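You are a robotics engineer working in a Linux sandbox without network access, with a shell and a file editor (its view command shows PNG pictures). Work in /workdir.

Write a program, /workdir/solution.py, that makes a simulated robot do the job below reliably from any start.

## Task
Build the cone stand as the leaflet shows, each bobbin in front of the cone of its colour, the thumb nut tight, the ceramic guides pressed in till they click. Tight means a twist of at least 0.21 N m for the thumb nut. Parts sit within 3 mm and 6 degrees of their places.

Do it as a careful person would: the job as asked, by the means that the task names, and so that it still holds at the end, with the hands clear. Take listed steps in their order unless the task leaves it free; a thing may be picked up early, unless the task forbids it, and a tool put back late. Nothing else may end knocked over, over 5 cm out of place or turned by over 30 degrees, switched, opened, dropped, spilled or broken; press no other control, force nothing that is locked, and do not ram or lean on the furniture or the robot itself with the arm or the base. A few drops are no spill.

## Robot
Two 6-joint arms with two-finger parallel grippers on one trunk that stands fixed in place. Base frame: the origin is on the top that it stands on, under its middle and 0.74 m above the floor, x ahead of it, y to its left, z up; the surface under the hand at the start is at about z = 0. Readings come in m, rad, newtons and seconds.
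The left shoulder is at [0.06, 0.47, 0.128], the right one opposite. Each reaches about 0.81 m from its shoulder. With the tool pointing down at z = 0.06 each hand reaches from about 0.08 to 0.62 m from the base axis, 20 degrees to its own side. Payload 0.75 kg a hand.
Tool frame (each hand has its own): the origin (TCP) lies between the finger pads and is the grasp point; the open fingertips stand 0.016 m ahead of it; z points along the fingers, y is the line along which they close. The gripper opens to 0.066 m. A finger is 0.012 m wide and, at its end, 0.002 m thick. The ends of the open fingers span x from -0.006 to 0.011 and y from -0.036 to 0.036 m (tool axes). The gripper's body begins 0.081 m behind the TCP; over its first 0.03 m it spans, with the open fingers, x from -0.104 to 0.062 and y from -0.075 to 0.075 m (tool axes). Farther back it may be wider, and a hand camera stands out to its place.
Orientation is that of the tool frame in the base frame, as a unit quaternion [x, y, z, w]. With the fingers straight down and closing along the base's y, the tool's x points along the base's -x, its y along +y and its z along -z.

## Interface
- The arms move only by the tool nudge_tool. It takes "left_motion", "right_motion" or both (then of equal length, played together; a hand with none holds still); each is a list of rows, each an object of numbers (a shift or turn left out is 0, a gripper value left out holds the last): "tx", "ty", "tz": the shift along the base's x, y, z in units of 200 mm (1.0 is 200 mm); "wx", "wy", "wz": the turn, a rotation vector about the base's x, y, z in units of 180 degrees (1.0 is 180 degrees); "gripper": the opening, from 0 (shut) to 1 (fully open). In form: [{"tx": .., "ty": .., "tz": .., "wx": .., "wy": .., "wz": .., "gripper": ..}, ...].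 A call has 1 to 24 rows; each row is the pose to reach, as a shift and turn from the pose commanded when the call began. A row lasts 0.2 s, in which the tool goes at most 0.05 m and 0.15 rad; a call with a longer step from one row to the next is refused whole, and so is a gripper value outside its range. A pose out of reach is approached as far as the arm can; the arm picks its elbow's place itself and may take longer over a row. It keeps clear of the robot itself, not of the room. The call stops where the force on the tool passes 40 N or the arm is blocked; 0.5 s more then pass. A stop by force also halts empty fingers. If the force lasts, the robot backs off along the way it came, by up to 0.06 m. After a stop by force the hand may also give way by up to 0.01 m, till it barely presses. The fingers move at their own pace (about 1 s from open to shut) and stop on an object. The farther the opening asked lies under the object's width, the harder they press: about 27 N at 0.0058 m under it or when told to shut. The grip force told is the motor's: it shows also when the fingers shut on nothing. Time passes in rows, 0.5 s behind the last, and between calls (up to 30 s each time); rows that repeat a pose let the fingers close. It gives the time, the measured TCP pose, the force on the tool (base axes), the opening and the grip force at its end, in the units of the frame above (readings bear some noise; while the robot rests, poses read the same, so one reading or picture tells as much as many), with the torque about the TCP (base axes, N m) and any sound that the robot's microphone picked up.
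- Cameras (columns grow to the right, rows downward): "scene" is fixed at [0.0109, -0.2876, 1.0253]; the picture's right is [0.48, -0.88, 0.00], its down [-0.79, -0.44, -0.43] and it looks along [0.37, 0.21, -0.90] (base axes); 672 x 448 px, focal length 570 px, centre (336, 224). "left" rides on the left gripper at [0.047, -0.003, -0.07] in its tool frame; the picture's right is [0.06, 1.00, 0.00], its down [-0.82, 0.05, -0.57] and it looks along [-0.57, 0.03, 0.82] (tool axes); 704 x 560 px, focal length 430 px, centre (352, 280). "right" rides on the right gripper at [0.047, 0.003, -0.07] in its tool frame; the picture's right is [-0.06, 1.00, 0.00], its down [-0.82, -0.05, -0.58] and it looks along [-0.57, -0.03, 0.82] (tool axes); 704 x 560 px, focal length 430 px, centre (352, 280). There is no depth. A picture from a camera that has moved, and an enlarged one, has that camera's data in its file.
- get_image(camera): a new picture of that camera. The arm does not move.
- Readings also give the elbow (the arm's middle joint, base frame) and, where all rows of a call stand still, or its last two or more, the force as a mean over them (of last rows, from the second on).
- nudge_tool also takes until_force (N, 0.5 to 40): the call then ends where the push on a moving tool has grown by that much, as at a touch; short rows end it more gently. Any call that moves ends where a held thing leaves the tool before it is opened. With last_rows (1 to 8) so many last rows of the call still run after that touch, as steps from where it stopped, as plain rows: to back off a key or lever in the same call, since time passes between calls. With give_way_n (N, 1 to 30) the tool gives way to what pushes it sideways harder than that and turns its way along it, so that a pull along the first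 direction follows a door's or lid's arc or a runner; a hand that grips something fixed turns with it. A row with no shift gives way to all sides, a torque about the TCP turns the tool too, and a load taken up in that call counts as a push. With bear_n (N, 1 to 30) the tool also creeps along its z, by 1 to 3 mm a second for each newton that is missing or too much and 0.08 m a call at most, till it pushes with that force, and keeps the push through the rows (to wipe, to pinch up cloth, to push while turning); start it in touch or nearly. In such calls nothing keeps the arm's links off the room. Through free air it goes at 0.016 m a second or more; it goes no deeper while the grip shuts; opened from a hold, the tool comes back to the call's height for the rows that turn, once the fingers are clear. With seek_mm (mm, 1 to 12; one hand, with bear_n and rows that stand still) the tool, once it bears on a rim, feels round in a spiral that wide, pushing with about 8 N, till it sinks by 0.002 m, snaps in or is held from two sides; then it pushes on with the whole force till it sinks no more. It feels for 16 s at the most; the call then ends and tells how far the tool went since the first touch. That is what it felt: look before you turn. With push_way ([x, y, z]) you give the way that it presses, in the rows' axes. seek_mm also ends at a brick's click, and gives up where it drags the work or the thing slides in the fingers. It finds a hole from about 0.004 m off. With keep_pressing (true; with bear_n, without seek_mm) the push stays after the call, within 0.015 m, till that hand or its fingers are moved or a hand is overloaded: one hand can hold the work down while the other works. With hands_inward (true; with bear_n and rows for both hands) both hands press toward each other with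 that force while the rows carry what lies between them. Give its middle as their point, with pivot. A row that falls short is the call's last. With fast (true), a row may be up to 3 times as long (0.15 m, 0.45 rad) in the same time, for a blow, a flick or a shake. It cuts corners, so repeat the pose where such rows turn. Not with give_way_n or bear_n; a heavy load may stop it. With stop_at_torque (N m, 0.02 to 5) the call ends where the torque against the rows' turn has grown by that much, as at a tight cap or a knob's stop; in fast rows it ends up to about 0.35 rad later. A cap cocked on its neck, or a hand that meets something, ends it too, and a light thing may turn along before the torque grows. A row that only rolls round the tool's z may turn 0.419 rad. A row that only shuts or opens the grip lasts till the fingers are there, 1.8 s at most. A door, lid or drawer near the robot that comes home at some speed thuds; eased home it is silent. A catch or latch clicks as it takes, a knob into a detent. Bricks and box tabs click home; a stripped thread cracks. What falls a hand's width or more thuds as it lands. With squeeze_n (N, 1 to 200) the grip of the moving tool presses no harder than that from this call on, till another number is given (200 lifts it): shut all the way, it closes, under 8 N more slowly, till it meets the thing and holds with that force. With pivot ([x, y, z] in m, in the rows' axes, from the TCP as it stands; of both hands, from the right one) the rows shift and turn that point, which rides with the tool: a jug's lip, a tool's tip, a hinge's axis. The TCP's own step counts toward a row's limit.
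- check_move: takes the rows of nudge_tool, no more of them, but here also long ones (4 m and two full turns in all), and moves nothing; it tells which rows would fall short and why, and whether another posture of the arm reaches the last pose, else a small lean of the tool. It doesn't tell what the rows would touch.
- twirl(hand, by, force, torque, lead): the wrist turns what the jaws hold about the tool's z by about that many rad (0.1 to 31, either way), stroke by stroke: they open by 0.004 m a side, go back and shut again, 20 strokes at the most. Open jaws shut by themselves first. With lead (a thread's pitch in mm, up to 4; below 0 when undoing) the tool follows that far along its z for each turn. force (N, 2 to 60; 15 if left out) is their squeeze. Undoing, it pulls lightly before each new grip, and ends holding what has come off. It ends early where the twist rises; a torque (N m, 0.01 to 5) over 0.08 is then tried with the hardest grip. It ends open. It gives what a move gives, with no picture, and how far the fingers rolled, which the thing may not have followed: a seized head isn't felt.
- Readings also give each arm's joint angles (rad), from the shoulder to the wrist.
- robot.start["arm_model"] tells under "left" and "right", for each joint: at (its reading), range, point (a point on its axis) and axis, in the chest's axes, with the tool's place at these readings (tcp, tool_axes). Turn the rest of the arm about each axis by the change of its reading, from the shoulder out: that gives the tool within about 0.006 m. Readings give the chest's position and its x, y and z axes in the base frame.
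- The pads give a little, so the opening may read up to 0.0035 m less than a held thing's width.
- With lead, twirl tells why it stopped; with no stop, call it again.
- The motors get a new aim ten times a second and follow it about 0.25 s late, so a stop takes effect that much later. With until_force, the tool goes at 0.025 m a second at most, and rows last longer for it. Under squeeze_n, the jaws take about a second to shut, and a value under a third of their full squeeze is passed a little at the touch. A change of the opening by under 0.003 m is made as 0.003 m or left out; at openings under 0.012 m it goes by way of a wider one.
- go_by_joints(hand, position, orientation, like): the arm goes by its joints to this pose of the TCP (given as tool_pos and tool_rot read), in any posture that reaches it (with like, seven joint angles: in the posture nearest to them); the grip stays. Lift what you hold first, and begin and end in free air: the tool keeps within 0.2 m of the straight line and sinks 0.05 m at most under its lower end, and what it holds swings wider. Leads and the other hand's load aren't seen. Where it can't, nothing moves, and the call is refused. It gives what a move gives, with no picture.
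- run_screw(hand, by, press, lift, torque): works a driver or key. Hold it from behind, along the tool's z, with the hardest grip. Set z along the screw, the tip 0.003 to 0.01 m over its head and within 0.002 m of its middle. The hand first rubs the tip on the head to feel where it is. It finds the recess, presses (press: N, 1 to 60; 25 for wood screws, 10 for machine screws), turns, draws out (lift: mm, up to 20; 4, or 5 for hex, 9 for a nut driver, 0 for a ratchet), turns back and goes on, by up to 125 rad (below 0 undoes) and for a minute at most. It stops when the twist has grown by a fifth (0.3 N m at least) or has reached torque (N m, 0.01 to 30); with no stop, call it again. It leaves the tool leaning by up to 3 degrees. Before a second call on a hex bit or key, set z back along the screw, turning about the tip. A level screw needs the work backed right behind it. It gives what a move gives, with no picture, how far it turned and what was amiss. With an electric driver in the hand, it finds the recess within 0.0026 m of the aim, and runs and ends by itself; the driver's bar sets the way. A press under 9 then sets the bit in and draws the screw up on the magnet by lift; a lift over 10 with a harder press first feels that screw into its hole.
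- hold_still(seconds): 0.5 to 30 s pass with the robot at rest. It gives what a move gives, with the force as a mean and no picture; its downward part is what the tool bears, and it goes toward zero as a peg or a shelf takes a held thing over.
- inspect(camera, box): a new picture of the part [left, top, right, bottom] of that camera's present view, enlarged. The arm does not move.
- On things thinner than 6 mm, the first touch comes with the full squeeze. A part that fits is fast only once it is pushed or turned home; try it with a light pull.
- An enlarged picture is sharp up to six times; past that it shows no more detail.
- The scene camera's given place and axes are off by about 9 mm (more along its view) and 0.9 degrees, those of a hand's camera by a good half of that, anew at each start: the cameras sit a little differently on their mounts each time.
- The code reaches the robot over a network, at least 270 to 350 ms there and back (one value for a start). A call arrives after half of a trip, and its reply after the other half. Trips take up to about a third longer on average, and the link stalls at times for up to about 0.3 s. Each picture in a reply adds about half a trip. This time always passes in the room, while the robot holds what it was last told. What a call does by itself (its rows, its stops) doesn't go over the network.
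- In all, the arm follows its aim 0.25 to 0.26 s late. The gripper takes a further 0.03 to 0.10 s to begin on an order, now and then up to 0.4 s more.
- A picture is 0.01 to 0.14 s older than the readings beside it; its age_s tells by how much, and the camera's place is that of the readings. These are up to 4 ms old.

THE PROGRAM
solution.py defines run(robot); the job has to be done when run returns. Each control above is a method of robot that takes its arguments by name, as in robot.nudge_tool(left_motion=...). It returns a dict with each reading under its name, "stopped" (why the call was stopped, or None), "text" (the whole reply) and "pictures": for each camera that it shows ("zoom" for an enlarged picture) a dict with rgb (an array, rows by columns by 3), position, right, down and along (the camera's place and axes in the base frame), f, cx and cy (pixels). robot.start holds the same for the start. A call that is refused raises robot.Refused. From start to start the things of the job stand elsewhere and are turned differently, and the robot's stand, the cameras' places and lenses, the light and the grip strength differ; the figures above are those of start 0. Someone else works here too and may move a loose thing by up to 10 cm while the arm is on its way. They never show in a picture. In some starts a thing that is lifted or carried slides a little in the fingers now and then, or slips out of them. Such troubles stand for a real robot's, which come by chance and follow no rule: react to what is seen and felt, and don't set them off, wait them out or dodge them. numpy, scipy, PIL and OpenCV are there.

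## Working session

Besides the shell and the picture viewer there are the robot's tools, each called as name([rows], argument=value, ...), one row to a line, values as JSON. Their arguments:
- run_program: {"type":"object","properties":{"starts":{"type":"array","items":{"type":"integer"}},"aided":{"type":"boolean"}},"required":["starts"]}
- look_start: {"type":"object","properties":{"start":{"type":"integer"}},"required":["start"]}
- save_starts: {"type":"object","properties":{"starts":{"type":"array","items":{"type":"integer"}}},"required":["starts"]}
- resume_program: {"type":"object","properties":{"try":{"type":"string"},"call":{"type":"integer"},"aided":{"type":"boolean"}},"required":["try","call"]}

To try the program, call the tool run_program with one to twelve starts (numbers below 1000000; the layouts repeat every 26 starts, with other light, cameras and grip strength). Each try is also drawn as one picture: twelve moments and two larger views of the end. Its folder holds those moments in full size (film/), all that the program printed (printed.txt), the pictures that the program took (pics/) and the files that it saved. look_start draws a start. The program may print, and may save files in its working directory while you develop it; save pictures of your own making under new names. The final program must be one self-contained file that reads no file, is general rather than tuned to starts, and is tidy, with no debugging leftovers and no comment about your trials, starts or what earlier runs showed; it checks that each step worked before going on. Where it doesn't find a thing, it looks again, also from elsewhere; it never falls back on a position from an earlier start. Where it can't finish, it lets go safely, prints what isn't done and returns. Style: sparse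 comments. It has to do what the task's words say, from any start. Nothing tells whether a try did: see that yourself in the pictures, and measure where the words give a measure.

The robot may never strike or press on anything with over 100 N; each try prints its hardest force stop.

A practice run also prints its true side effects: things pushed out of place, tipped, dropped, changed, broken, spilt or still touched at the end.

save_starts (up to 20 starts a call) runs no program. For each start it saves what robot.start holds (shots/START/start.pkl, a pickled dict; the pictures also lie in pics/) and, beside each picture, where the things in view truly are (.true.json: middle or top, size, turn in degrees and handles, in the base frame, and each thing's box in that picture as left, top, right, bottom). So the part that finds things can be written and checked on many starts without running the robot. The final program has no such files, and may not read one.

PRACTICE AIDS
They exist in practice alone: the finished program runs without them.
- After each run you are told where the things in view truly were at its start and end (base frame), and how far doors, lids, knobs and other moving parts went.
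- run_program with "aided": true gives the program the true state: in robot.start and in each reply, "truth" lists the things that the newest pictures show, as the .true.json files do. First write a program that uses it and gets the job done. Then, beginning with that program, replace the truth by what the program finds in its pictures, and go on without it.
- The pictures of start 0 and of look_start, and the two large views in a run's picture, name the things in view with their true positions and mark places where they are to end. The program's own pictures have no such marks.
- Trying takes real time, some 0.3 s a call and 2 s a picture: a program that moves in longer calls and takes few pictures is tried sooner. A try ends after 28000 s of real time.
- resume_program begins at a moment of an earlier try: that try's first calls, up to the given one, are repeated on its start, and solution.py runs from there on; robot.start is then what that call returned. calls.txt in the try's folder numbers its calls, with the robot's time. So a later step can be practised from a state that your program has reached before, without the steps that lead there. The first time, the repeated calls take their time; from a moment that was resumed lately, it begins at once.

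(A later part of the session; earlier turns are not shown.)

```bash
cd /workdir; cat src/i_plan.py; cat src/j_handle.py
```

```text
# ---------------------------------------------------------------- choosing holds

def heading_of(tool):
    return float(np.arctan2(-tool[0, 1], tool[1, 1]))


def hold_on(part, R, upturned):
    """The tool's pose in the part's axes. The nut is held on the wrist's axis."""
    height = UPTURNED[part.kind] if upturned and part.kind in UPTURNED else HOLDS[part.kind][0]
    return pose(EZ * height * MM - R @ (TIP * (part.kind != 'nut', 1, 1)), R)


class Seat:
    """Where a part goes on its parent. It meets the parent `entry` above that and is let go `drop` above; in mm."""

    def __init__(self, parent, x, y, z, entry, drop=0.0):
        self.parent, self.local = parent, pose(np.array([x, y, z]) * MM)
        self.entry, self.drop = entry * MM, drop * MM

    def at(self, height=0.0):
        return self.parent.T @ self.local @ pose(EZ * height)

    def offset(self, part):
        return apply(inv(self.at()), part.T[:3, 3])

    def turn(self, part):
        """By how much the part is turned in the seat, where that makes a difference."""
        period = HOLDS[part.kind][2] * DEG
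        return wrap(yaw_of(inv(self.at()) @ part.T), period) if period else 0.0

    def has(self, part):
        lean = angle_between(part.axis, self.at()[:3, 2])
        offset = self.offset(part)
        return norm(offset) < 2.6 * MM and norm(offset[:2]) < 1.8 * MM and max(lean, abs(self.turn(part))) < 5.5 * DEG


class Spot:
    """A free place to lay a part down."""

    def __init__(self, T, drop=0.0):
        self.T, self.entry, self.drop = T, drop + 0.02, drop

    def at(self, height=0.0):
        return raised(self.T, height)


class Planner(Finder):
    """Chooses how to hold things. A hold that leaves no room for error costs more than is fair."""

    FAIR = 3.5

    def rough_cost(self, arm, tool, rise):
        stretch = max(arm.stretch(tool), arm.stretch(raised(tool, rise)))
        if stretch > 0.588 or tool[2, 2] > -0.45 or abs(tool[2, 1]) > 0.55:
            return np.inf
        away = abs(wrap(heading_of(tool) - arm.bearing(tool[:3, 3])))
        return (0.5 * np.arccos(min(-tool[2, 2], 1)) + abs(tool[2, 1]) + 0.4 * away + 25 * max(stretch - 0.55, 0)
                + self.FAIR * (stretch > 0.582))

    def tight_cost(self, arm, thing, tool, rise, opening):
        """How cramped a grasp is; infinite where the hand can't get there and straight up from there."""
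        body = self.room(apply(tool, BODY_POINTS), ignore=[thing])
        tips = self.room(apply(tool, hand_points(opening)[0][len(BODY_POINTS):]), ignore=[thing])
        q = arm.joints_for(tool) if body > 4 * MM and tips > -0.5 * MM else None
        if q is None or arm.joints_for(raised(tool, rise), q) is None:
            return np.inf
        if any(self.hand_room(arm, raised(tool, h), opening, [thing], q) < -0.5 * MM for h in spaced(0, rise, 0.025)):
            return np.inf
        marginal = body < 8 * MM or q[4] < 0.4 or np.abs(arm.limits - q[:, None]).min() < 0.16
        return (0.3 * max(2 - tips / MM, 0) + 0.06 * max(25 - body / MM, 0) + self.FAIR * marginal + self.ill_luck(tool)
                + 3 * max(0.8 - q[4], 0) + 3 * max(q[4] - 2.0, 0) + 2 * max(abs(q[5]) - 2.6, 0))

    def cheapest(self, arm, thing, T, holds, rise, opening, bound=np.inf):
        """The cost and the best of these holds on a thing at T, if it beats the bound."""
        best = None
        for rough, hold in sorted(((self.rough_cost(arm, T @ h, rise), h) for h in holds), key=lambda c: c[0]):
            if rough >= bound:
                break
            cost = rough + self.tight_cost(arm, thing, T @ hold, rise, min(opening, arm.FULL))
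            if cost < bound:
                bound, best = cost, hold
        return (np.inf if best is None else bound), best

    def holds_round(self, part, T, hold):
        """The holds that are the same as this one, as the part looks the same when turned."""
        period = HOLDS[part.kind][2]
        level = 0 if period else np.arctan2(T[2, 1], T[2, 0]) - np.arctan2(hold[1, 1], hold[0, 1]) + np.pi / 2
        return [flat_pose(0, 0, 0, level + a) @ hold for a in np.arange(0, 360, period or 15) * DEG]

    def way_in(self, arm, part, hold, seat, bound=np.inf):
        T = seat.at(seat.drop)
        return self.cheapest(arm, part, T, self.holds_round(part, T, hold), seat.entry - seat.drop + 0.02,
                             (HOLDS[part.kind][1] + 6) * MM, bound)

    def plan(self, arm, part, T, seat, most):
        """A hold that serves both for taking the part at T and for seating it, or None."""
        leans = [angle_between(pose_[:3, 2], EZ) for pose_ in (T, seat.at())]
        tilts = np.arange(-172.5, 181, 7.5) * DEG
        seated = isinstance(seat, Seat)
        if seated and part.kind == 'nut':
            tilts = tilts[np.abs(tilts) < 10 * DEG]

        def awkward(tilt):
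            """The nut is best turned upright, and the camera has to see a part from the side."""
            return seated * (8 * abs(tilt) if part.kind == 'nut' else np.clip(-5 * tilt, 0, 1))

        def least(tilt):
            return 0.5 * sum(abs(abs(tilt) - lean) for lean in leans) + awkward(tilt)

        rise = self.rise(part, T)
        for spare, higher in ((12, 0), (7, 0), (7, 1.3)):
            bound, best = most, None
            for tilt in sorted(tilts, key=least):
                if least(tilt) >= bound or max(abs(abs(tilt) - lean) for lean in leans) > 63 * DEG:
                    continue
                holds = [pose(T[2, :3] * higher * MM) @ hold
                         for hold in self.holds_round(part, T, hold_on(part, hand_axes(0.0, tilt), T[2, 2] < -0.7))]
                cost, hold = self.cheapest(arm, part, T, holds, rise, (HOLDS[part.kind][1] + spare) * MM, bound)
                if hold is not None:
                    cost += awkward(tilt)
                    cost += self.way_in(arm, part, hold, seat, bound - cost)[0]
                    if cost < bound:
                        bound, best = cost, (hold, spare * MM)
            if best:
                return best
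        return None

    def rise(self, part, T):
        """How far the part has to be lifted to come free."""
        P = apply(T, part.shape.skin)
        return next((h for h in spaced(0.045, 0.125, 0.01) if self.room(P + EZ * h, ignore=[part]) > 0.008), 0.045)

    def places(self, arm, part):
        """Free places on the trays or the table with room for the part, the handiest first."""
        grid = [(x, y) for x in spaced(0.15, 0.42, 0.03) for y in spaced(-0.57, 0.33, 0.03)]
        size = min(norm(part.shape.high - part.shape.low) / 2 + 0.015, 0.06)
        disc = np.array([(r * np.cos(a), r * np.sin(a)) for r in spaced(0, size, 0.01) for a in spaced(0, 6, 0.4)])
        given = []
        for place in sorted(np.array(grid), key=lambda p: abs(norm(p - arm.shoulder[:2]) - 0.36) + 0.1 * abs(p[1])):
            level = self.level_at(*place)
            if (all(norm(place - other) > 0.07 for other in given)
                    and self.room(np.c_[place + disc, np.full(len(disc), level + 3 * MM)], ignore=[part]) > 2.5 * MM
                    and all(abs(self.level_at(*p) - level) < MM for p in place + disc[-16:])):
                given.append(place)
                yield (*place, level)

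    def standing(self, arm, part, place, drop=0.0):
        return [] if part.kind in SLENDER else [Spot(resting(part.shape, arm.bearing(place), 0, *place), drop)]

    def lying(self, arm, part, place, drop=0.0):
        poses = [resting(part.shape, arm.bearing(place) + turn * DEG, tilt * DEG, *place)
                 for tilt in TILTS.get(part.kind, ()) if 80 < tilt < 180 for turn in (180, 0, 90, -90)]
        return [Spot(T, drop) for T in poses if self.room(apply(raised(T, 0.008), part.shape.skin), ignore=[part]) > 0.007]

    def stopovers(self, part, seat, most):
        """Spots from which the part can go on: standing ones, then lying ones."""
        arm, upright = part.arm, []
        for place in islice(self.places(arm, part), 4):
            for spot in self.standing(arm, part, place):
                if self.plan(arm, part, spot.T, seat, most):
                    upright.append(spot)
                    yield spot
        for place in islice(self.places(arm, part), 4 * (part.axis[2] < 0.7)):
            for spot in self.lying(arm, part, place)[:2]:
                if any(self.plan(arm, part, spot.T, goal, most) for goal in upright[:1] + [seat]):
                    yield spot

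    def choose(self, part, seat, fussy):
        """The arm, hold and goal for the part's next trip: straight to its seat, or to a spot from which it can get there."""
        arms = sorted(self.arms, key=lambda arm: arm is not part.arm)
        for most in (self.FAIR, np.inf) if fussy else (np.inf,):
            for arm in arms[:1 if part.kind == 'nut' else 2]:
                plan = self.plan(arm, part, part.T, seat, most)
                if plan:
                    return arm, plan, seat
            for spot in self.stopovers(part, seat, most):
                for arm in arms:
                    plan = self.plan(arm, part, part.T, spot, most)
                    if plan:
                        return arm, plan, spot
        raise NoWay(f'no hand can get at the {part.kind}')
# ---------------------------------------------------------------- handling things

SHOULDER = np.eye(6)[1]


class Handler(Planner):
    """Picks things up and sets them into their seats."""

    def __init__(self, robot):
        super().__init__(robot)
        self.worker, self.origin = self.right, None

    def glance(self, arm, thing, *slacks):
        """A close look, in which the thing has to show. It may have moved within the slacks, the least first."""
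        view = self.look(arm)
        for slack in slacks or [None]:
            if slack is not None:
                self.recheck(view, thing, slack)
            shown, missing = self.track(view)
            if thing in shown:
                break
        else:
            raise Trouble(f'the {thing.kind} does not show where it should be')
        if self.base in missing and self.base.sought:
            raise Trouble('the base does not show where it should be')

    def see_load(self, arm):
        """The load may have slid or turned between the fingers."""
        part = arm.load
        pivot = TIP - part.local[:3, 3]
        part.loosen(doubt((0.3, 0.05, 0.3), (0.1, 0.5, 0.1), pivot))
        self.glance(arm, part, doubt((4, 0.3, 4), (3, 12, 3), pivot), doubt((8, 0.5, 12), (5, 25, 5), pivot))

    def jostle(self, thing):
        """What has been touched may have shifted within its play."""
        if thing.large:
            thing.loosen(doubt((0.2, 0.2, 0) if thing is self.base else (1, 1, 0), (0, 0, 0.2)))
        else:
            for other in self.known():
                if other is thing or other.parent is thing:
                    other.loosen(doubt(0.2, (0.4, 0.4, 1.2)))
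            if thing.parent is not None:
                self.jostle(thing.parent)

    def pick(self, arm, part, hold, spare):
        axes, rise = (part.T @ hold)[:3, :3], self.rise(part, part.T)
        slack = doubt((4, 4, 1), 3, part.T[:3, :3] @ part.shape.centre)

        def tool():
            return pose(apply(part.T, apply(hold, TIP)) - axes @ TIP, axes)

        above = max(apply(part.T, part.shape.skin)[:, 2].max() - apply(tool(), TIP)[2], 0) + 0.012
        self.use(arm)
        self.travel(arm, raised(tool(), above + 0.015), min(HOLDS[part.kind][1] * MM + spare + 2 * MM, arm.FULL))
        self.glance(arm, part, slack)
        arm.settle(raised(tool(), above), 1.5 * MM)
        self.glance(arm, part, slack)
        arm.go(tool(), 0.012)
        arm.settle(tool(), 4 * MM, 1)
        if norm(gap(tool(), arm.tool)[:3]) > 5 * MM:
            raise Trouble(f'the fingers do not get round the {part.kind}')
        arm.settle(tool())
        self.origin = part.T, part.parent
        self.take_up(arm, part)
        self.jostle(self.origin[1] or self.trays[arm])
        self.lift(arm, rise)
        if part.kind in SLENDER:
            self.see_load(arm)
            if self.way_room(arm, arm.q, arm.opening) < 5 * MM:
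                self.lift(arm, self.rise(part, part.T))

    def take_up(self, arm, part):
        arm.grip(0, squeeze_n=SQUEEZE.get(part.kind, 200))
        if not arm.holds(part):
            raise Trouble(f'the fingers closed to {arm.opening / MM:.0f} mm on the {part.kind}')
        local = inv(arm.tool) @ part.T
        grip = apply(local, EZ * HOLDS[part.kind][0] * MM)
        local[1, 3] -= grip[1]
        part.reset(arm.hand, local, doubt((1, 0.3, 1), (1.5, 2, 1.5), grip * (1, 0, 1) - local[:3, 3]))
        if part.kind in SQUEEZE:
            part.shape = Squashed(part.shape, local[1, :3], arm.opening / HOLDS[part.kind][1] / MM)
        arm.load = part

    def aim(self, arm, seat, height, axes):
        """The tool pose, near these axes, that has the load in line with its seat and so far above it."""
        part, target = arm.load, seat.at(height)
        R = axes @ part.local[:3, :3]
        R = turn_onto(R[:, 2], target[:3, 2]) @ R
        period = HOLDS[part.kind][2]
        if period:
            R = rot(target[:3, 2] * wrap(rotvec(target[:3, :3] @ R.T) @ target[:3, 2], period * DEG)) @ R
        return pose(target[:3, 3], R) @ inv(part.local)

    def bring(self, arm, seat):
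        """Carries the load to just above a seat. Returns the hand's axes there."""
        part, axes = arm.load, None
        for _ in range(3):
            hold = inv(part.local)
            end = self.way_in(arm, part, hold, seat)[1]
            if end is None:
                raise NoWay(f'the {part.kind} cannot be set down as it is held')
            axes = (seat.at() @ end)[:3, :3]
            self.travel(arm, self.aim(arm, seat, seat.entry + 0.02, axes))
            self.see_load(arm)
            change = gap(inv(part.local), hold)
            if norm(change[:3]) < 4 * MM and norm(change[3:]) < 6 * DEG:
                break
        return axes

    def line_up(self, arm, seat, axes):
        """Joints that move together lag unevenly, so a dip is made by the shoulder alone. This puts the load on that arc."""
        for height in (6, 4, 6, 4):
            path, mouth = arm.line(self.aim(arm, seat, seat.entry, axes)), seat.at(seat.entry)[:3, 3]
            if path is None:
                raise NoWay(f'the {arm.name} arm cannot reach the seat of the {arm.load.kind}')
            arc = arm.jacobian(path[-1] + arm.offset, mouth)[:3, 1]
            arm.follow([path[-1] + SHOULDER * height * MM / arc[2]])
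            miss = arm.load.T[:3, 3] - mouth
            if norm(miss - arc * miss[2] / arc[2]) < 0.7 * MM:
                break

    def dip(self, arm, seat, height, swirl=0.0):
        """Down to a height over the seat; a swirl first rubs the load lightly round on the rim."""
        J, start = arm.jacobian(arm.q + arm.offset, arm.load.T[:3, 3])[:3, :3], seat.offset(arm.load)[2]
        turns = np.linspace(0, 1, 17 if swirl else 0)
        steps = [(seat.entry - 4 * MM * t, swirl * min(3 * t, 1) * rot(EZ * 4 * np.pi * t)[0]) for t in turns]
        steps += [(z, np.zeros(3)) for z in spaced(steps[-1][0] if steps else start, height, 0.004)]
        arm.follow([arm.q + SHOULDER * (z - start) / J[2, 1] + np.pad(np.linalg.solve(J, aside), (0, 3))
                    for z, aside in steps], learn=False)

    def try_mouth(self, arm, seat, swirl):
        """Dips the load in; deeper where it falls short of the rim or sits in the chamfer."""
        part, height = arm.load, max(seat.entry - 0.007, min(seat.drop, seat.entry - 0.006))
        self.dip(arm, seat, height, swirl)
        short = seat.offset(part)[2] - seat.entry
        if short > 1.2 * MM:
            self.dip(arm, seat, height - short - 4 * MM)
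        offset = seat.offset(part)
        if norm(offset[:2]) < 1.8 * MM and 0.5 * MM < seat.entry - offset[2] < 3 * MM:
            self.dip(arm, seat, max(offset[2] - (0.015 if part.kind in SLENDER else 0.008), seat.drop - 3 * MM))
        return seat.offset(part)[2] < seat.entry - 3 * MM

    def mate(self, arm, seat):
        """Feels the load into its seat, with a fresh look at both after each miss."""
        part, axes = arm.load, self.bring(arm, seat)
        arm.go(self.aim(arm, seat, seat.entry + 0.01, axes), 0.008)
        for swirl in (0, 0, 1.2, 0, 2, 1.2, 2.8, 2):
            self.see_load(arm)
            self.line_up(arm, seat, axes)
            if self.try_mouth(arm, seat, swirl * MM):
                self.see_load(arm)
                if seat.offset(part)[2] < seat.entry - 2.5 * MM and self.slide_home(arm, seat, axes):
                    return
            self.jostle(seat.parent)
            arm.hand.loosen(2 * arm.SLACK)
            arm.go(self.aim(arm, seat, seat.entry + 0.008, axes), 0.008, learn=False)
            if not seat.parent.large:
                self.recheck(self.look(arm), seat.parent, doubt(2, 2))
        raise Trouble(f'the {part.kind} does not go in')

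    def open_width(self, arm, part):
        return min((HOLDS[part.kind][1] + 6) * MM, arm.FULL)

    def lowest(self, arm, seat, axes):
        """The least height over its seat at which the load can be let go with room for the fingers."""
        opening = self.open_width(arm, arm.load)
        return next((height for height in spaced(seat.drop, seat.drop + 0.012, MM)
                     if self.hand_room(arm, self.aim(arm, seat, height, axes), opening) > 0.3 * seat.drop), seat.drop)

    def slide_home(self, arm, seat, axes):
        for extra in (0, 2, 5):
            low = self.lowest(arm, seat, axes)
            if seat.offset(arm.load)[2] < low + 1.5 * MM + 0.2 * seat.drop:
                return True
            arm.go(self.aim(arm, seat, low - extra * MM, axes), 0.01, learn=False)
            self.see_load(arm)
        return seat.offset(arm.load)[2] < self.lowest(arm, seat, axes) + 2.5 * MM

    def let_go(self, arm, T, cov, parent=None):
        part, arm.load = arm.load, None
        for _ in range(3):
            arm.grip(self.open_width(arm, part))
            if arm.opening > self.open_width(arm, part) - 3 * MM:
                break
            arm.grip(0)
            self.lift(arm, 0.006)
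        part.put(T, cov, parent)
        part.shape = SHAPES[part.kind]
        self.lift(arm, max(apply(T, part.shape.skin)[:, 2].max() - apply(arm.tool, TIP)[2], 0) + 0.02)

    def lay_down(self, arm, spot):
        part, axes = arm.load, self.bring(arm, spot)
        arm.go(self.aim(arm, spot, spot.drop + 6 * MM, axes), 0.01)
        arm.go(self.aim(arm, spot, spot.drop, axes), 0.004, learn=False)
        self.let_go(arm, raised(part.T, spot.T[2, 3] - part.T[2, 3]), doubt((2, 2, 1), 3))

    def put_aside(self, arm):
        """Puts the load back into its block, or down on any free place."""
        part = arm.load
        if part.kind in SLENDER:
            home = Seat(self.trays[part.arm], *part.home, SLENDER[part.kind])
            if self.way_in(arm, part, inv(part.local), home)[1] is not None:
                self.mate(arm, home)
                return self.release(arm, part, home)
        for drop in (0, 4 * MM, 10 * MM):
            for place in islice(self.places(arm, part), 8):
                for spot in self.standing(arm, part, place, drop) + self.lying(arm, part, place, drop):
                    if self.way_in(arm, part, inv(part.local), spot)[1] is not None:
                        return self.lay_down(arm, spot)
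        raise NoWay(f'there is no place to lay the {part.kind} down')

    def release(self, arm, part, seat):
        self.let_go(arm, seat.at() @ flat_pose(0, 0, 0, seat.turn(part)), doubt((0.3, 0.3, 1.5), 1.0), seat.parent)
        self.check_seated(arm, part, seat)

    def release_centred(self, arm, part, seat):
        """For a part with much play in its seat."""
        for near in spaced(0.8, 1.5, 0.1) * MM:
            offset = seat.offset(part)
            if norm(offset[:2]) < near:
                break
            arm.go(self.aim(arm, seat, np.clip(offset[2] + MM / 2, seat.drop, 0.006), arm.tool[:3, :3]), 0.004, learn=False)
            self.see_load(arm)
        self.let_go(arm, seat.at() @ pose(seat.offset(part) * (1, 1, 0)), doubt((1.5, 1.5, 0.4), 1.0), seat.parent)
        self.check_seated(arm, part, seat)

    def release_turned(self, arm, part, seat):
        """Tightening the nut will drag the guide arm round, so it is first turned the other way within its play."""
        for _ in range(3):
            short = 3.2 * DEG - seat.turn(part)
            if short < 0.7 * DEG:
                break
            arm.go(part.T @ flat_pose(0, 0, 0, short) @ inv(part.local), 0.004, learn=False)
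            self.see_load(arm)
        self.release(arm, part, seat)

    def check_seated(self, arm, part, seat):
        self.jostle(seat.parent)
        self.glance(arm, part, doubt((1, 1, 8), 4))
        if not seat.has(part):
            raise Trouble(f'the {part.kind} sits {norm(seat.offset(part)) / MM:.0f} mm off its place')

    def note_loss(self, arm, seat):
        """A thing that has slipped out is first sought where it would fall to."""
        part, arm.load = arm.load, None
        part.shape = SHAPES[part.kind]
        x, y, _ = part.middle
        for T, parent in (self.origin, (seat.at(), seat.parent)):
            if norm(apply(T, part.shape.centre)[:2] - (x, y)) < 0.015:
                return part.put(T, doubt((2, 2, 3), 2), parent)
        part.put(resting(part.shape, 0, 0, x, y, self.level_at(x, y)), doubt(5, 5))
        part.known = False

    def clicked(self, part):
        """A guide that has clicked home is fast, and must not be pulled at."""
        return part.kind == 'guide' and any(arm.clicked for arm in self.arms)

    def recover(self, arm, part, seat):
        """Brings the hand back to free air, holding the part only if it truly is in the fingers."""
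        if arm.load and self.clicked(part):
            self.let_go(arm, seat.at(), doubt(0.5, 1), seat.parent)
        if arm.load:
            arm.grip(0)
            if not arm.holds(part):
                self.note_loss(arm, seat)
        if arm.load:
            self.lift(arm, self.rise(part, part.T))
        else:
            arm.grip(min(max(arm.opening + 6 * MM, (HOLDS[part.kind][1] + 8) * MM), arm.FULL))
            self.lift(arm, 0.05)

    def fetch(self, part, seat):
        """Gets the part into a hand that can seat it. Returns that arm, or None where the part is in its seat."""
        for trip in range(5):
            if not self.clicked(part):
                self.locate(part)
            if self.clicked(part) or seat.has(part):
                return part.put(seat.at() @ flat_pose(0, 0, 0, seat.turn(part)), doubt(0.7, 1.0), seat.parent)
            try:
                arm, (hold, spare), goal = self.choose(part, seat, trip < 3)
            except NoWay:
                self.find_leaflet()
                raise
            self.worker = arm
            self.pick(arm, part, hold, spare)
            if goal is seat:
                return arm
            self.lay_down(arm, goal)
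        raise Trouble(f'the {part.kind} cannot be brought into reach')

    def fit_part(self, part, seat, finish):
        """Seats a part, taking it up again after any mishap."""
        failures, self.worker = 0, part.arm
        for _ in range(10):
            try:
                self.find_strays()
                if self.worker.load and failures % 2 == 0:
                    self.put_aside(self.worker)
                arm = self.worker if self.worker.load else self.fetch(part, seat)
                if arm:
                    self.mate(arm, seat)
                    finish(arm, part, seat)
                part.fitted = True
                return
            except Trouble as trouble:
                print(f'{trouble}; trying again')
                self.barred.append(self.aimed)
                failures = failures + 1 if self.worker.load else 0
                try:
                    self.recover(self.worker, part, seat)
                except Trouble:
                    self.recover(self.worker, part, seat)
        raise Lost(f'the {part.kind} could not be fitted')
```

```bash
cd /workdir; cat src/k_job.py
```

```text
# ---------------------------------------------------------------- the job

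# Per kind, in the leaflet's order: parent, places on it, height of the foot, entry and drop.
SEATS = {
    'bobbin': ('base', PINS, PLATE_TOP, 15.9, 0), 'spindle': ('base', BOSSES, PLATE_TOP, 17.9, 0),
    'dish': ('spindle', [(0, 0)] * 2, 17.9, 87.1, 0), 'felt': ('spindle', [(0, 0)] * 2, 21.9, 83.1, 11),
    'holder': ('spindle', [(0, 0)] * 2, 27.9, 77.1, 0), 'cone': ('spindle', [(0, 0)] * 2, 27.9, 77.1, 2),
    'mast': ('base', [SOCKET], PLATE_TOP, 27.9, 0), 'guide arm': ('mast', [(0, 0)], 200, 24.2, 0),
    'washer': ('mast', [(0, 0)], 209, 15.2, 0.5), 'nut': ('mast', [(0, 0)], 213, 12, 8),
    'guide': ('guide arm', ((-68, 0), (68, 0)), 2, 7, 1.5),
}
SIDES = ('brown', 'blue')
COVERED = ('spindle', 'dish', 'felt', 'holder', 'washer')


class Job(Handler):
    WOUND, UNWOUND = -2.7, 2.4

    def __init__(self, robot):
        super().__init__(robot)
        self.todo = [(kind, side) for kind, seat in SEATS.items() for side in range(len(seat[1]))]
        self.placed = {('base', 0): self.base}
        self.faults = []

    # -- the base

    def base_cost(self, T):
        """How hard it is for the left hand to reach both spindles and for the right to work on top, beside the camera's pole."""
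        bosses, socket = apply(T, np.c_[BOSSES, (0, 0)] * MM), apply(T, np.r_[SOCKET, 0] * MM)
        left = np.linalg.norm((bosses - self.left.shoulder)[:, :2], axis=1).max()
        return left + 4 * max(norm((socket - self.right.shoulder)[:2]) - 0.435, 0) + max(0.2 - socket[0], 2 * (0.152 - bosses[:, 0].min()), 0)

    def slide_route(self):
        """Poses along which the base can slide to its handiest free place. It follows a turn only while it slides."""
        start, cell = self.base.T, 0.006
        rim = Box((-120, -65, 0), (120, 65, 0)).skin(0.015)
        rim = rim[(np.abs(rim[:, :2]) > (0.119, 0.064)).any(1)]
        grid = np.mgrid[0:0.58:cell, -0.42:0.2:cell]
        P = np.c_[grid.reshape(2, -1).T, np.full(grid[0].size, 0.007)]
        free = [t.shape.distance(apply(inv(t.T), P)) for t in self.known() if t is not self.base]
        free = np.min(free + [self.fixed_room(P), self.leaflet_room(P)], 0).reshape(grid[0].shape)

        def room(T):
            return map_coordinates(free, (apply(T, rim)[:, :2] + (0, 0.42)).T / cell, order=1).min()

        least = min(0.012, room(start) - MM)
        ends = [flat_pose(x, y, start[2, 3], yaw_of(start) + turn * DEG) for x in spaced(0.16, 0.3, 0.01)
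                for y in spaced(-0.17, 0.0, 0.01) for turn in range(-50, 51, 10)]
        vias = [np.array([x, start[1, 3] + y]) for x in np.r_[start[0, 3], 0.17:0.39:0.03] for y in (0, -0.02, 0.02)]
        for end in sorted(ends, key=lambda T: self.base_cost(T) + 0.025 * norm(gap(T, start)[3:])):
            if room(end) < 0.015:
                continue
            turn, (a, b) = gap(end, start)[5], (start[:2, 3], end[:2, 3])
            for via in sorted(vias, key=lambda p: norm(p - a) + norm(b - p)):
                marks = np.cumsum([0, norm(via - a) + 1e-6, norm(b - via) + 1e-6])
                if marks[2] > 0.3 * abs(turn):
                    way = [flat_pose(*[np.interp(s, marks, c) for c in zip(a, via, b)], start[2, 3], yaw_of(start) + turn * s / marks[2])
                           for s in spaced(0, marks[2], 0.008)[1:]]
                    if all(room(T) > least for T in way):
                        return way
        return [start]

    def slide_base(self, way):
        """The base is too heavy to lift, so it is slid by its socket."""
        arm, base = self.right, self.base
        holds = [pose(np.r_[SOCKET, 24] * MM - R @ TIP, R) for tilt in (0, 10, 20, 30) for heading in (0, 90, 180, 270)
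                 for R in [hand_axes(heading * DEG, tilt * DEG)]]
        costs = [self.cheapest(arm, None, base.T, [h], 0.05, 0.044)[0]
                 + max(self.cheapest(arm, base, T, [h], 0.05, 0.044)[0] for T in way[::-4]) for h in holds]
        if np.isinf(min(costs)):
            raise NoWay('the hand cannot get at the base')
        hold = holds[np.argmin(costs)]
        self.use(arm)
        self.travel(arm, raised(base.T @ hold, 0.04), 0.044)
        self.glance(arm, base)
        arm.go(base.T @ hold, 0.012)
        arm.settle(base.T @ hold)
        arm.grip(0, squeeze_n=200)
        if abs(arm.opening - 0.028) > 4 * MM:
            raise Trouble('the fingers missed the socket')
        hold, lead = inv(base.T) @ arm.tool, np.zeros(6)
        try:
            for T in way[3::4] + way[-1:]:
                goal = shifted(raised(T @ hold, 0.007), lead)
                if arm.go(goal, 0.008, learn=False) or not 0.024 < arm.opening < 0.034:
                    break
                lead = np.clip(gap(goal, arm.tool), -0.014, 0.014) * (1, 1, 0, 0, 0, 1)
        finally:
            arm.follow([arm.q], learn=False)
            T = arm.tool @ inv(hold)
            base.put(flat_pose(T[0, 3], T[1, 3], base.T[2, 3], yaw_of(T)), doubt((4, 4, 0.5), (0.1, 0.1, 4)))
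        self.open_and_rise(arm, 0.046)

    def open_and_rise(self, arm, opening):
        arm.grip(opening)
        self.lift(arm, 0.06)

    def place_base(self):
        self.locate(self.base)
        for slides in range(6):
            self.find_strays()
            way = self.slide_route()
            if self.base_cost(self.base.T) < self.base_cost(way[-1]) + 0.025 + 0.02 * slides:
                return
            try:
                self.slide_base(way)
            except Trouble as trouble:
                print(f'{trouble}; trying again')
                self.open_and_rise(self.right, 0.05)
            self.locate(self.base)

    # -- the thumb nut

    def nut_path(self, arm, angle, step, push=0.0):
        """Joint readings that screw the held nut on by an angle, as far as the wrist allows."""
        stud, start = pose(arm.load.T[:3, 3], self.placed['mast', 0].T[:3, :3]), raised(arm.tool, -push)
        path = [arm.q]
        for a in spaced(0, angle, step)[1:]:
            q = arm.joints_for(stud @ flat_pose(0, 0, -a * PITCH / (2 * np.pi), -a) @ inv(stud) @ start, path[-1])
            if q is None:
                break
            path.append(q)
        return path[1:] or path

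    def turn_nut(self, arm, angle, torque, push=0.0):
        return arm.follow(self.nut_path(arm, angle, 0.14, push), learn=False, idle=0.02, stop_at_torque=torque)

    def leave_nut(self, arm, nut, seat):
        height, arm.load = seat.offset(nut)[2], None
        arm.grip(0.043)
        nut.put(seat.at(height), doubt((0.3, 0.3, 1.5), 1), seat.parent)
        self.jostle(seat.parent)

    def start_nut(self, arm, nut, seat):
        """Bears down and turns, so that the thread catches before the nut is let go."""
        def bear_down():
            arm.go(self.aim(arm, seat, 3.5 * MM, arm.tool[:3, :3]), 0.004, learn=False)

        try:
            bear_down()
            self.turn_nut(arm, min(self.UNWOUND - arm.q[5], np.pi), 0.15, 3 * MM)
            if seat.offset(nut)[2] > seat.drop:
                bear_down()
        except Trouble as trouble:
            print(trouble)
        self.leave_nut(arm, nut, seat)

    def nut_hold(self, arm, nut):
        axes = turn_onto(arm.tool[:3, 2], -nut.parent.axis) @ arm.tool[:3, :3]
        return pose(nut.at(z=HOLDS['nut'][0]) - axes[:, 2] * TIP[2], axes)

    def regrip_nut(self, arm, nut):
        arm.follow([np.r_[arm.q[:5], a] for a in spaced(arm.q[5], self.WOUND, 0.14)])
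        self.glance(arm, nut, doubt((2, 2, 3), 2), doubt((4, 4, 8), 3))
        arm.settle(self.nut_hold(arm, nut), 0.7 * MM)
        self.take_up(arm, nut)

    def return_to_nut(self, arm, nut, seat):
        """Finds the top of the mast afresh. Where the nut is still on it, the open hand goes back over it."""
        seat.parent.loosen(doubt(0.5, (1.5, 1.5, 2)))
        nut.put(seat.at(0.005), doubt((0.5, 0.5, 4), 1), seat.parent)
        for nth in (0, 3, 6):
            view = self.view_of(arm, nut.middle, 0.2, nth)
            if view and nut in view.shown:
                self.travel(arm, raised(self.nut_hold(arm, nut), 0.035), 0.043)
                arm.go(self.nut_hold(arm, nut), 0.012)
                return True
        nut.known = nut.fitted = False
        return False

    def tighten(self, arm):
        """Turns on in small steps till the twist is ample. Returns the twist read."""
        twists = [0.0] * 3
        for q in self.nut_path(arm, 0.8, 0.04):
            arm.follow([q], learn=False, idle=0.02)
            twists.append(-arm.twist)
            if np.mean(twists[-3:]) > 0.37:
                break
        return float(np.convolve(twists, np.ones(3) / 3).max())

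    def screw_down(self, arm, nut, seat):
        """Returns the twist that the seated nut was given, less the wrist's own friction."""
        drags, twists = [0.05], []
        for _ in range(24):
            self.regrip_nut(arm, nut)
            if not self.turn_nut(arm, self.UNWOUND - arm.q[5], 0.13):
                drags.append(-arm.twist)
            elif seat.offset(nut)[2] < 2.5 * MM:
                twists.append(self.tighten(arm) - np.median(drags))
            self.leave_nut(arm, nut, seat)
            if max(twists, default=0) > 0.28 or sum(t > 0.15 for t in twists) == 3:
                break
        self.open_and_rise(arm, 0.043)
        self.check_seated(arm, nut, seat)
        return max(twists, default=0)

    def fit_nut(self, nut, seat):
        arm = self.right
        for attempt in range(5):
            try:
                if not (attempt and self.return_to_nut(arm, nut, seat)):
                    self.fit_part(nut, seat, self.start_nut)
                twist = self.screw_down(arm, nut, seat)
                if twist < 0.21:
                    self.faults.append(f'the thumb nut is not tight ({twist:.2f} N m)')
                return
            except Trouble as trouble:
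                print(f'{trouble}; trying again')
                arm.load = None
                self.open_and_rise(arm, 0.05)
        raise Lost('the thumb nut could not be screwed down')

    # -- the guides

    def press(self, arm, guide, seat):
        """Presses on the guide with shut fingertips till it clicks. It jams unless the push is central, so a
        tilted tip has its low corner set into the funnel. The mast leans that way under the push."""
        outwards = unit(seat.at()[:3, 3] - seat.parent.at(z=2))
        crown = seat.at(guide.shape.high[2])
        for step in (180, 15):
            holds = [pose(-R @ (nail, 0, 16.7) * MM, R) for tilt, nail in ((0, 4), (8, 7.5), (15, 7.8))
                     for heading in range(0, 360, step) for R in [hand_axes(heading * DEG, tilt * DEG)]]
            hold = self.cheapest(arm, guide, crown, holds, 0.025, 0.02)[1]
            if hold is not None:
                break
        else:
            raise NoWay('the fingers cannot get at the guide')

        def tool(height):
            return seat.at(guide.shape.high[2] + height) @ hold

        self.travel(arm, tool(0.018), 0.025)
        self.glance(arm, guide, doubt((1, 1, 3), 2))
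        arm.grip(0, squeeze_n=200)
        arm.settle(tool(0.005))
        rest = arm.force[2]
        for depth in spaced(0.004, 0.032, 0.004):
            stopped = arm.go(pose(outwards * min(0.3 * depth, 0.005)) @ tool(-depth), 0.003, learn=False)
            if stopped or arm.clicked or arm.force[2] - rest > 25:
                break
        arm.go(tool(0.015), 0.008, learn=False)
        self.jostle(seat.parent)
        self.lift(arm, 0.01, 0.025)

    def fit_guide(self, guide, seat):
        self.left.clicked = self.right.clicked = False
        for _ in range(6):
            if guide.parent is not seat.parent or not guide.known:
                self.fit_part(guide, seat, self.release)
            try:
                if not self.clicked(guide):
                    self.press(self.worker, guide, seat)
            except Trouble as trouble:
                print(f'{trouble}; trying again')
                self.lift(self.worker, 0.04)
                if not self.clicked(guide):
                    guide.fitted = False
                    self.locate(guide)
                    guide.fitted = guide.parent is seat.parent
            if self.clicked(guide):
                return guide.put(seat.at(), doubt(0.3, 0.5), seat.parent)
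        self.faults.append('a ceramic guide has not clicked home')

    def pinch_bar(self, arm, bar, turn):
        """Turns the guide arm with a pinch of the flat fingertips."""
        holds = [pose(EX * x * MM) @ hold_on(bar, hand_axes(heading * DEG, tilt * DEG), False)
                 for x in (-39, 39) for heading in (0, 180) for tilt in (0, 10)]
        beyond = flat_pose(0, 0, 0, turn)
        hold = self.cheapest(arm, bar, bar.T @ beyond, holds, 0.035, 0.04)[1]
        if hold is None:
            raise NoWay('the fingers cannot get at the guide arm')
        self.travel(arm, raised(bar.T @ beyond @ hold, 0.035), 0.04)
        self.glance(arm, bar)
        arm.go(bar.T @ beyond @ hold, 0.012)
        arm.settle(bar.T @ beyond @ hold)
        arm.grip(0, squeeze_n=15)
        self.open_and_rise(arm, 0.04)

    def square_up(self):
        """The mast has play in its socket, within which the guide arm is set square with the base."""
        arm, bar = self.right, self.placed['guide arm', 0]
        for nth in range(4):
            self.jostle(bar)
            try:
                view = self.view_of(arm, bar.middle, 0.2, nth)
                skew = self.skew()
                if view and bar in view.shown:
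                    if abs(skew) < 1.3 * DEG:
                        return
                    self.pinch_bar(arm, bar, -(1.5 + 0.4 * nth) * skew)
                    bar.parent.correct(np.r_[np.zeros(5), -skew / 2])
                    bar.parent.loosen(doubt(0, (0, 0, 2)))
            except Trouble as trouble:
                print(f'{trouble}; trying again')
                self.open_and_rise(arm, 0.04)

    def skew(self):
        return wrap(yaw_of(inv(self.base.T) @ self.placed['guide arm', 0].T), np.pi)

    # -- step by step

    def part_for(self, kind, side):
        loose = sorted((t for t in self.things if t.kind == kind and not t.fitted), key=lambda t: not t.known)
        if len(COLOURS[kind]) == 1:
            return loose[0]
        for _ in range(3):
            match = [t for t in loose if t.colour == SIDES[side]]
            if len(match) == 1:
                return match[0]
            for thing in loose:
                thing.colour = None
                self.locate(thing)
        raise Lost(f'no {SIDES[side]} {kind} can be told')

    def step(self, kind, side):
        parent, places, z, entry, drop = SEATS[kind]
        seat = Seat(self.placed[parent, side if parent == 'spindle' else 0], *places[side], z, entry, drop)
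        part = self.part_for(kind, side)
        if kind == 'nut':
            self.fit_nut(part, seat)
        elif kind == 'guide':
            self.fit_guide(part, seat)
        else:
            self.fit_part(part, seat, {'cone': self.release_centred, 'guide arm': self.release_turned}.get(kind, self.release))
        self.placed[kind, side] = part

    def build(self):
        while self.todo:
            self.step(*self.todo[0])
            self.todo.pop(0)
        self.square_up()
        self.audit()

    def audit(self):
        """Looks once more at all that shows on the finished stand."""
        unseen = {part: f'{kind} {side + 1}' for (kind, side), part in self.placed.items() if kind not in COVERED}
        for nth, arm, distance in product((0, 4), (self.right, self.left), (0.22, 0.33)):
            for part in reversed(list(unseen)):
                view = part in unseen and self.view_of(arm, part.middle, distance, nth)
                for thing in view.shown if view else []:
                    unseen.pop(thing, None)
        self.faults += [f'{name} does not show in its place' for name in unseen.values()]
        if abs(self.skew()) > 5 * DEG:
            self.faults.append(f'the guide arm stands {abs(self.skew()) / DEG:.0f} degrees askew')

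    def withdraw(self):
        """Lays down what is still held and takes both hands clear."""
        for arm in sorted(self.arms, key=lambda arm: arm.parked):
            for action in (self.put_aside, self.park) if arm.load else (self.park,):
                try:
                    action(arm)
                except Trouble as trouble:
                    print(trouble)


def run(robot):
    job = Job(robot)
    try:
        job.survey()
        job.place_base()
        job.build()
    except (Trouble, Lost) as trouble:
        print(f'Stopped: {trouble}')
    job.withdraw()
    undone = job.faults + [f'{kind} {side + 1} is not fitted' for kind, side in job.todo]
    print('Not done: ' + '; '.join(undone) if undone else 'The cone stand is built.')
```

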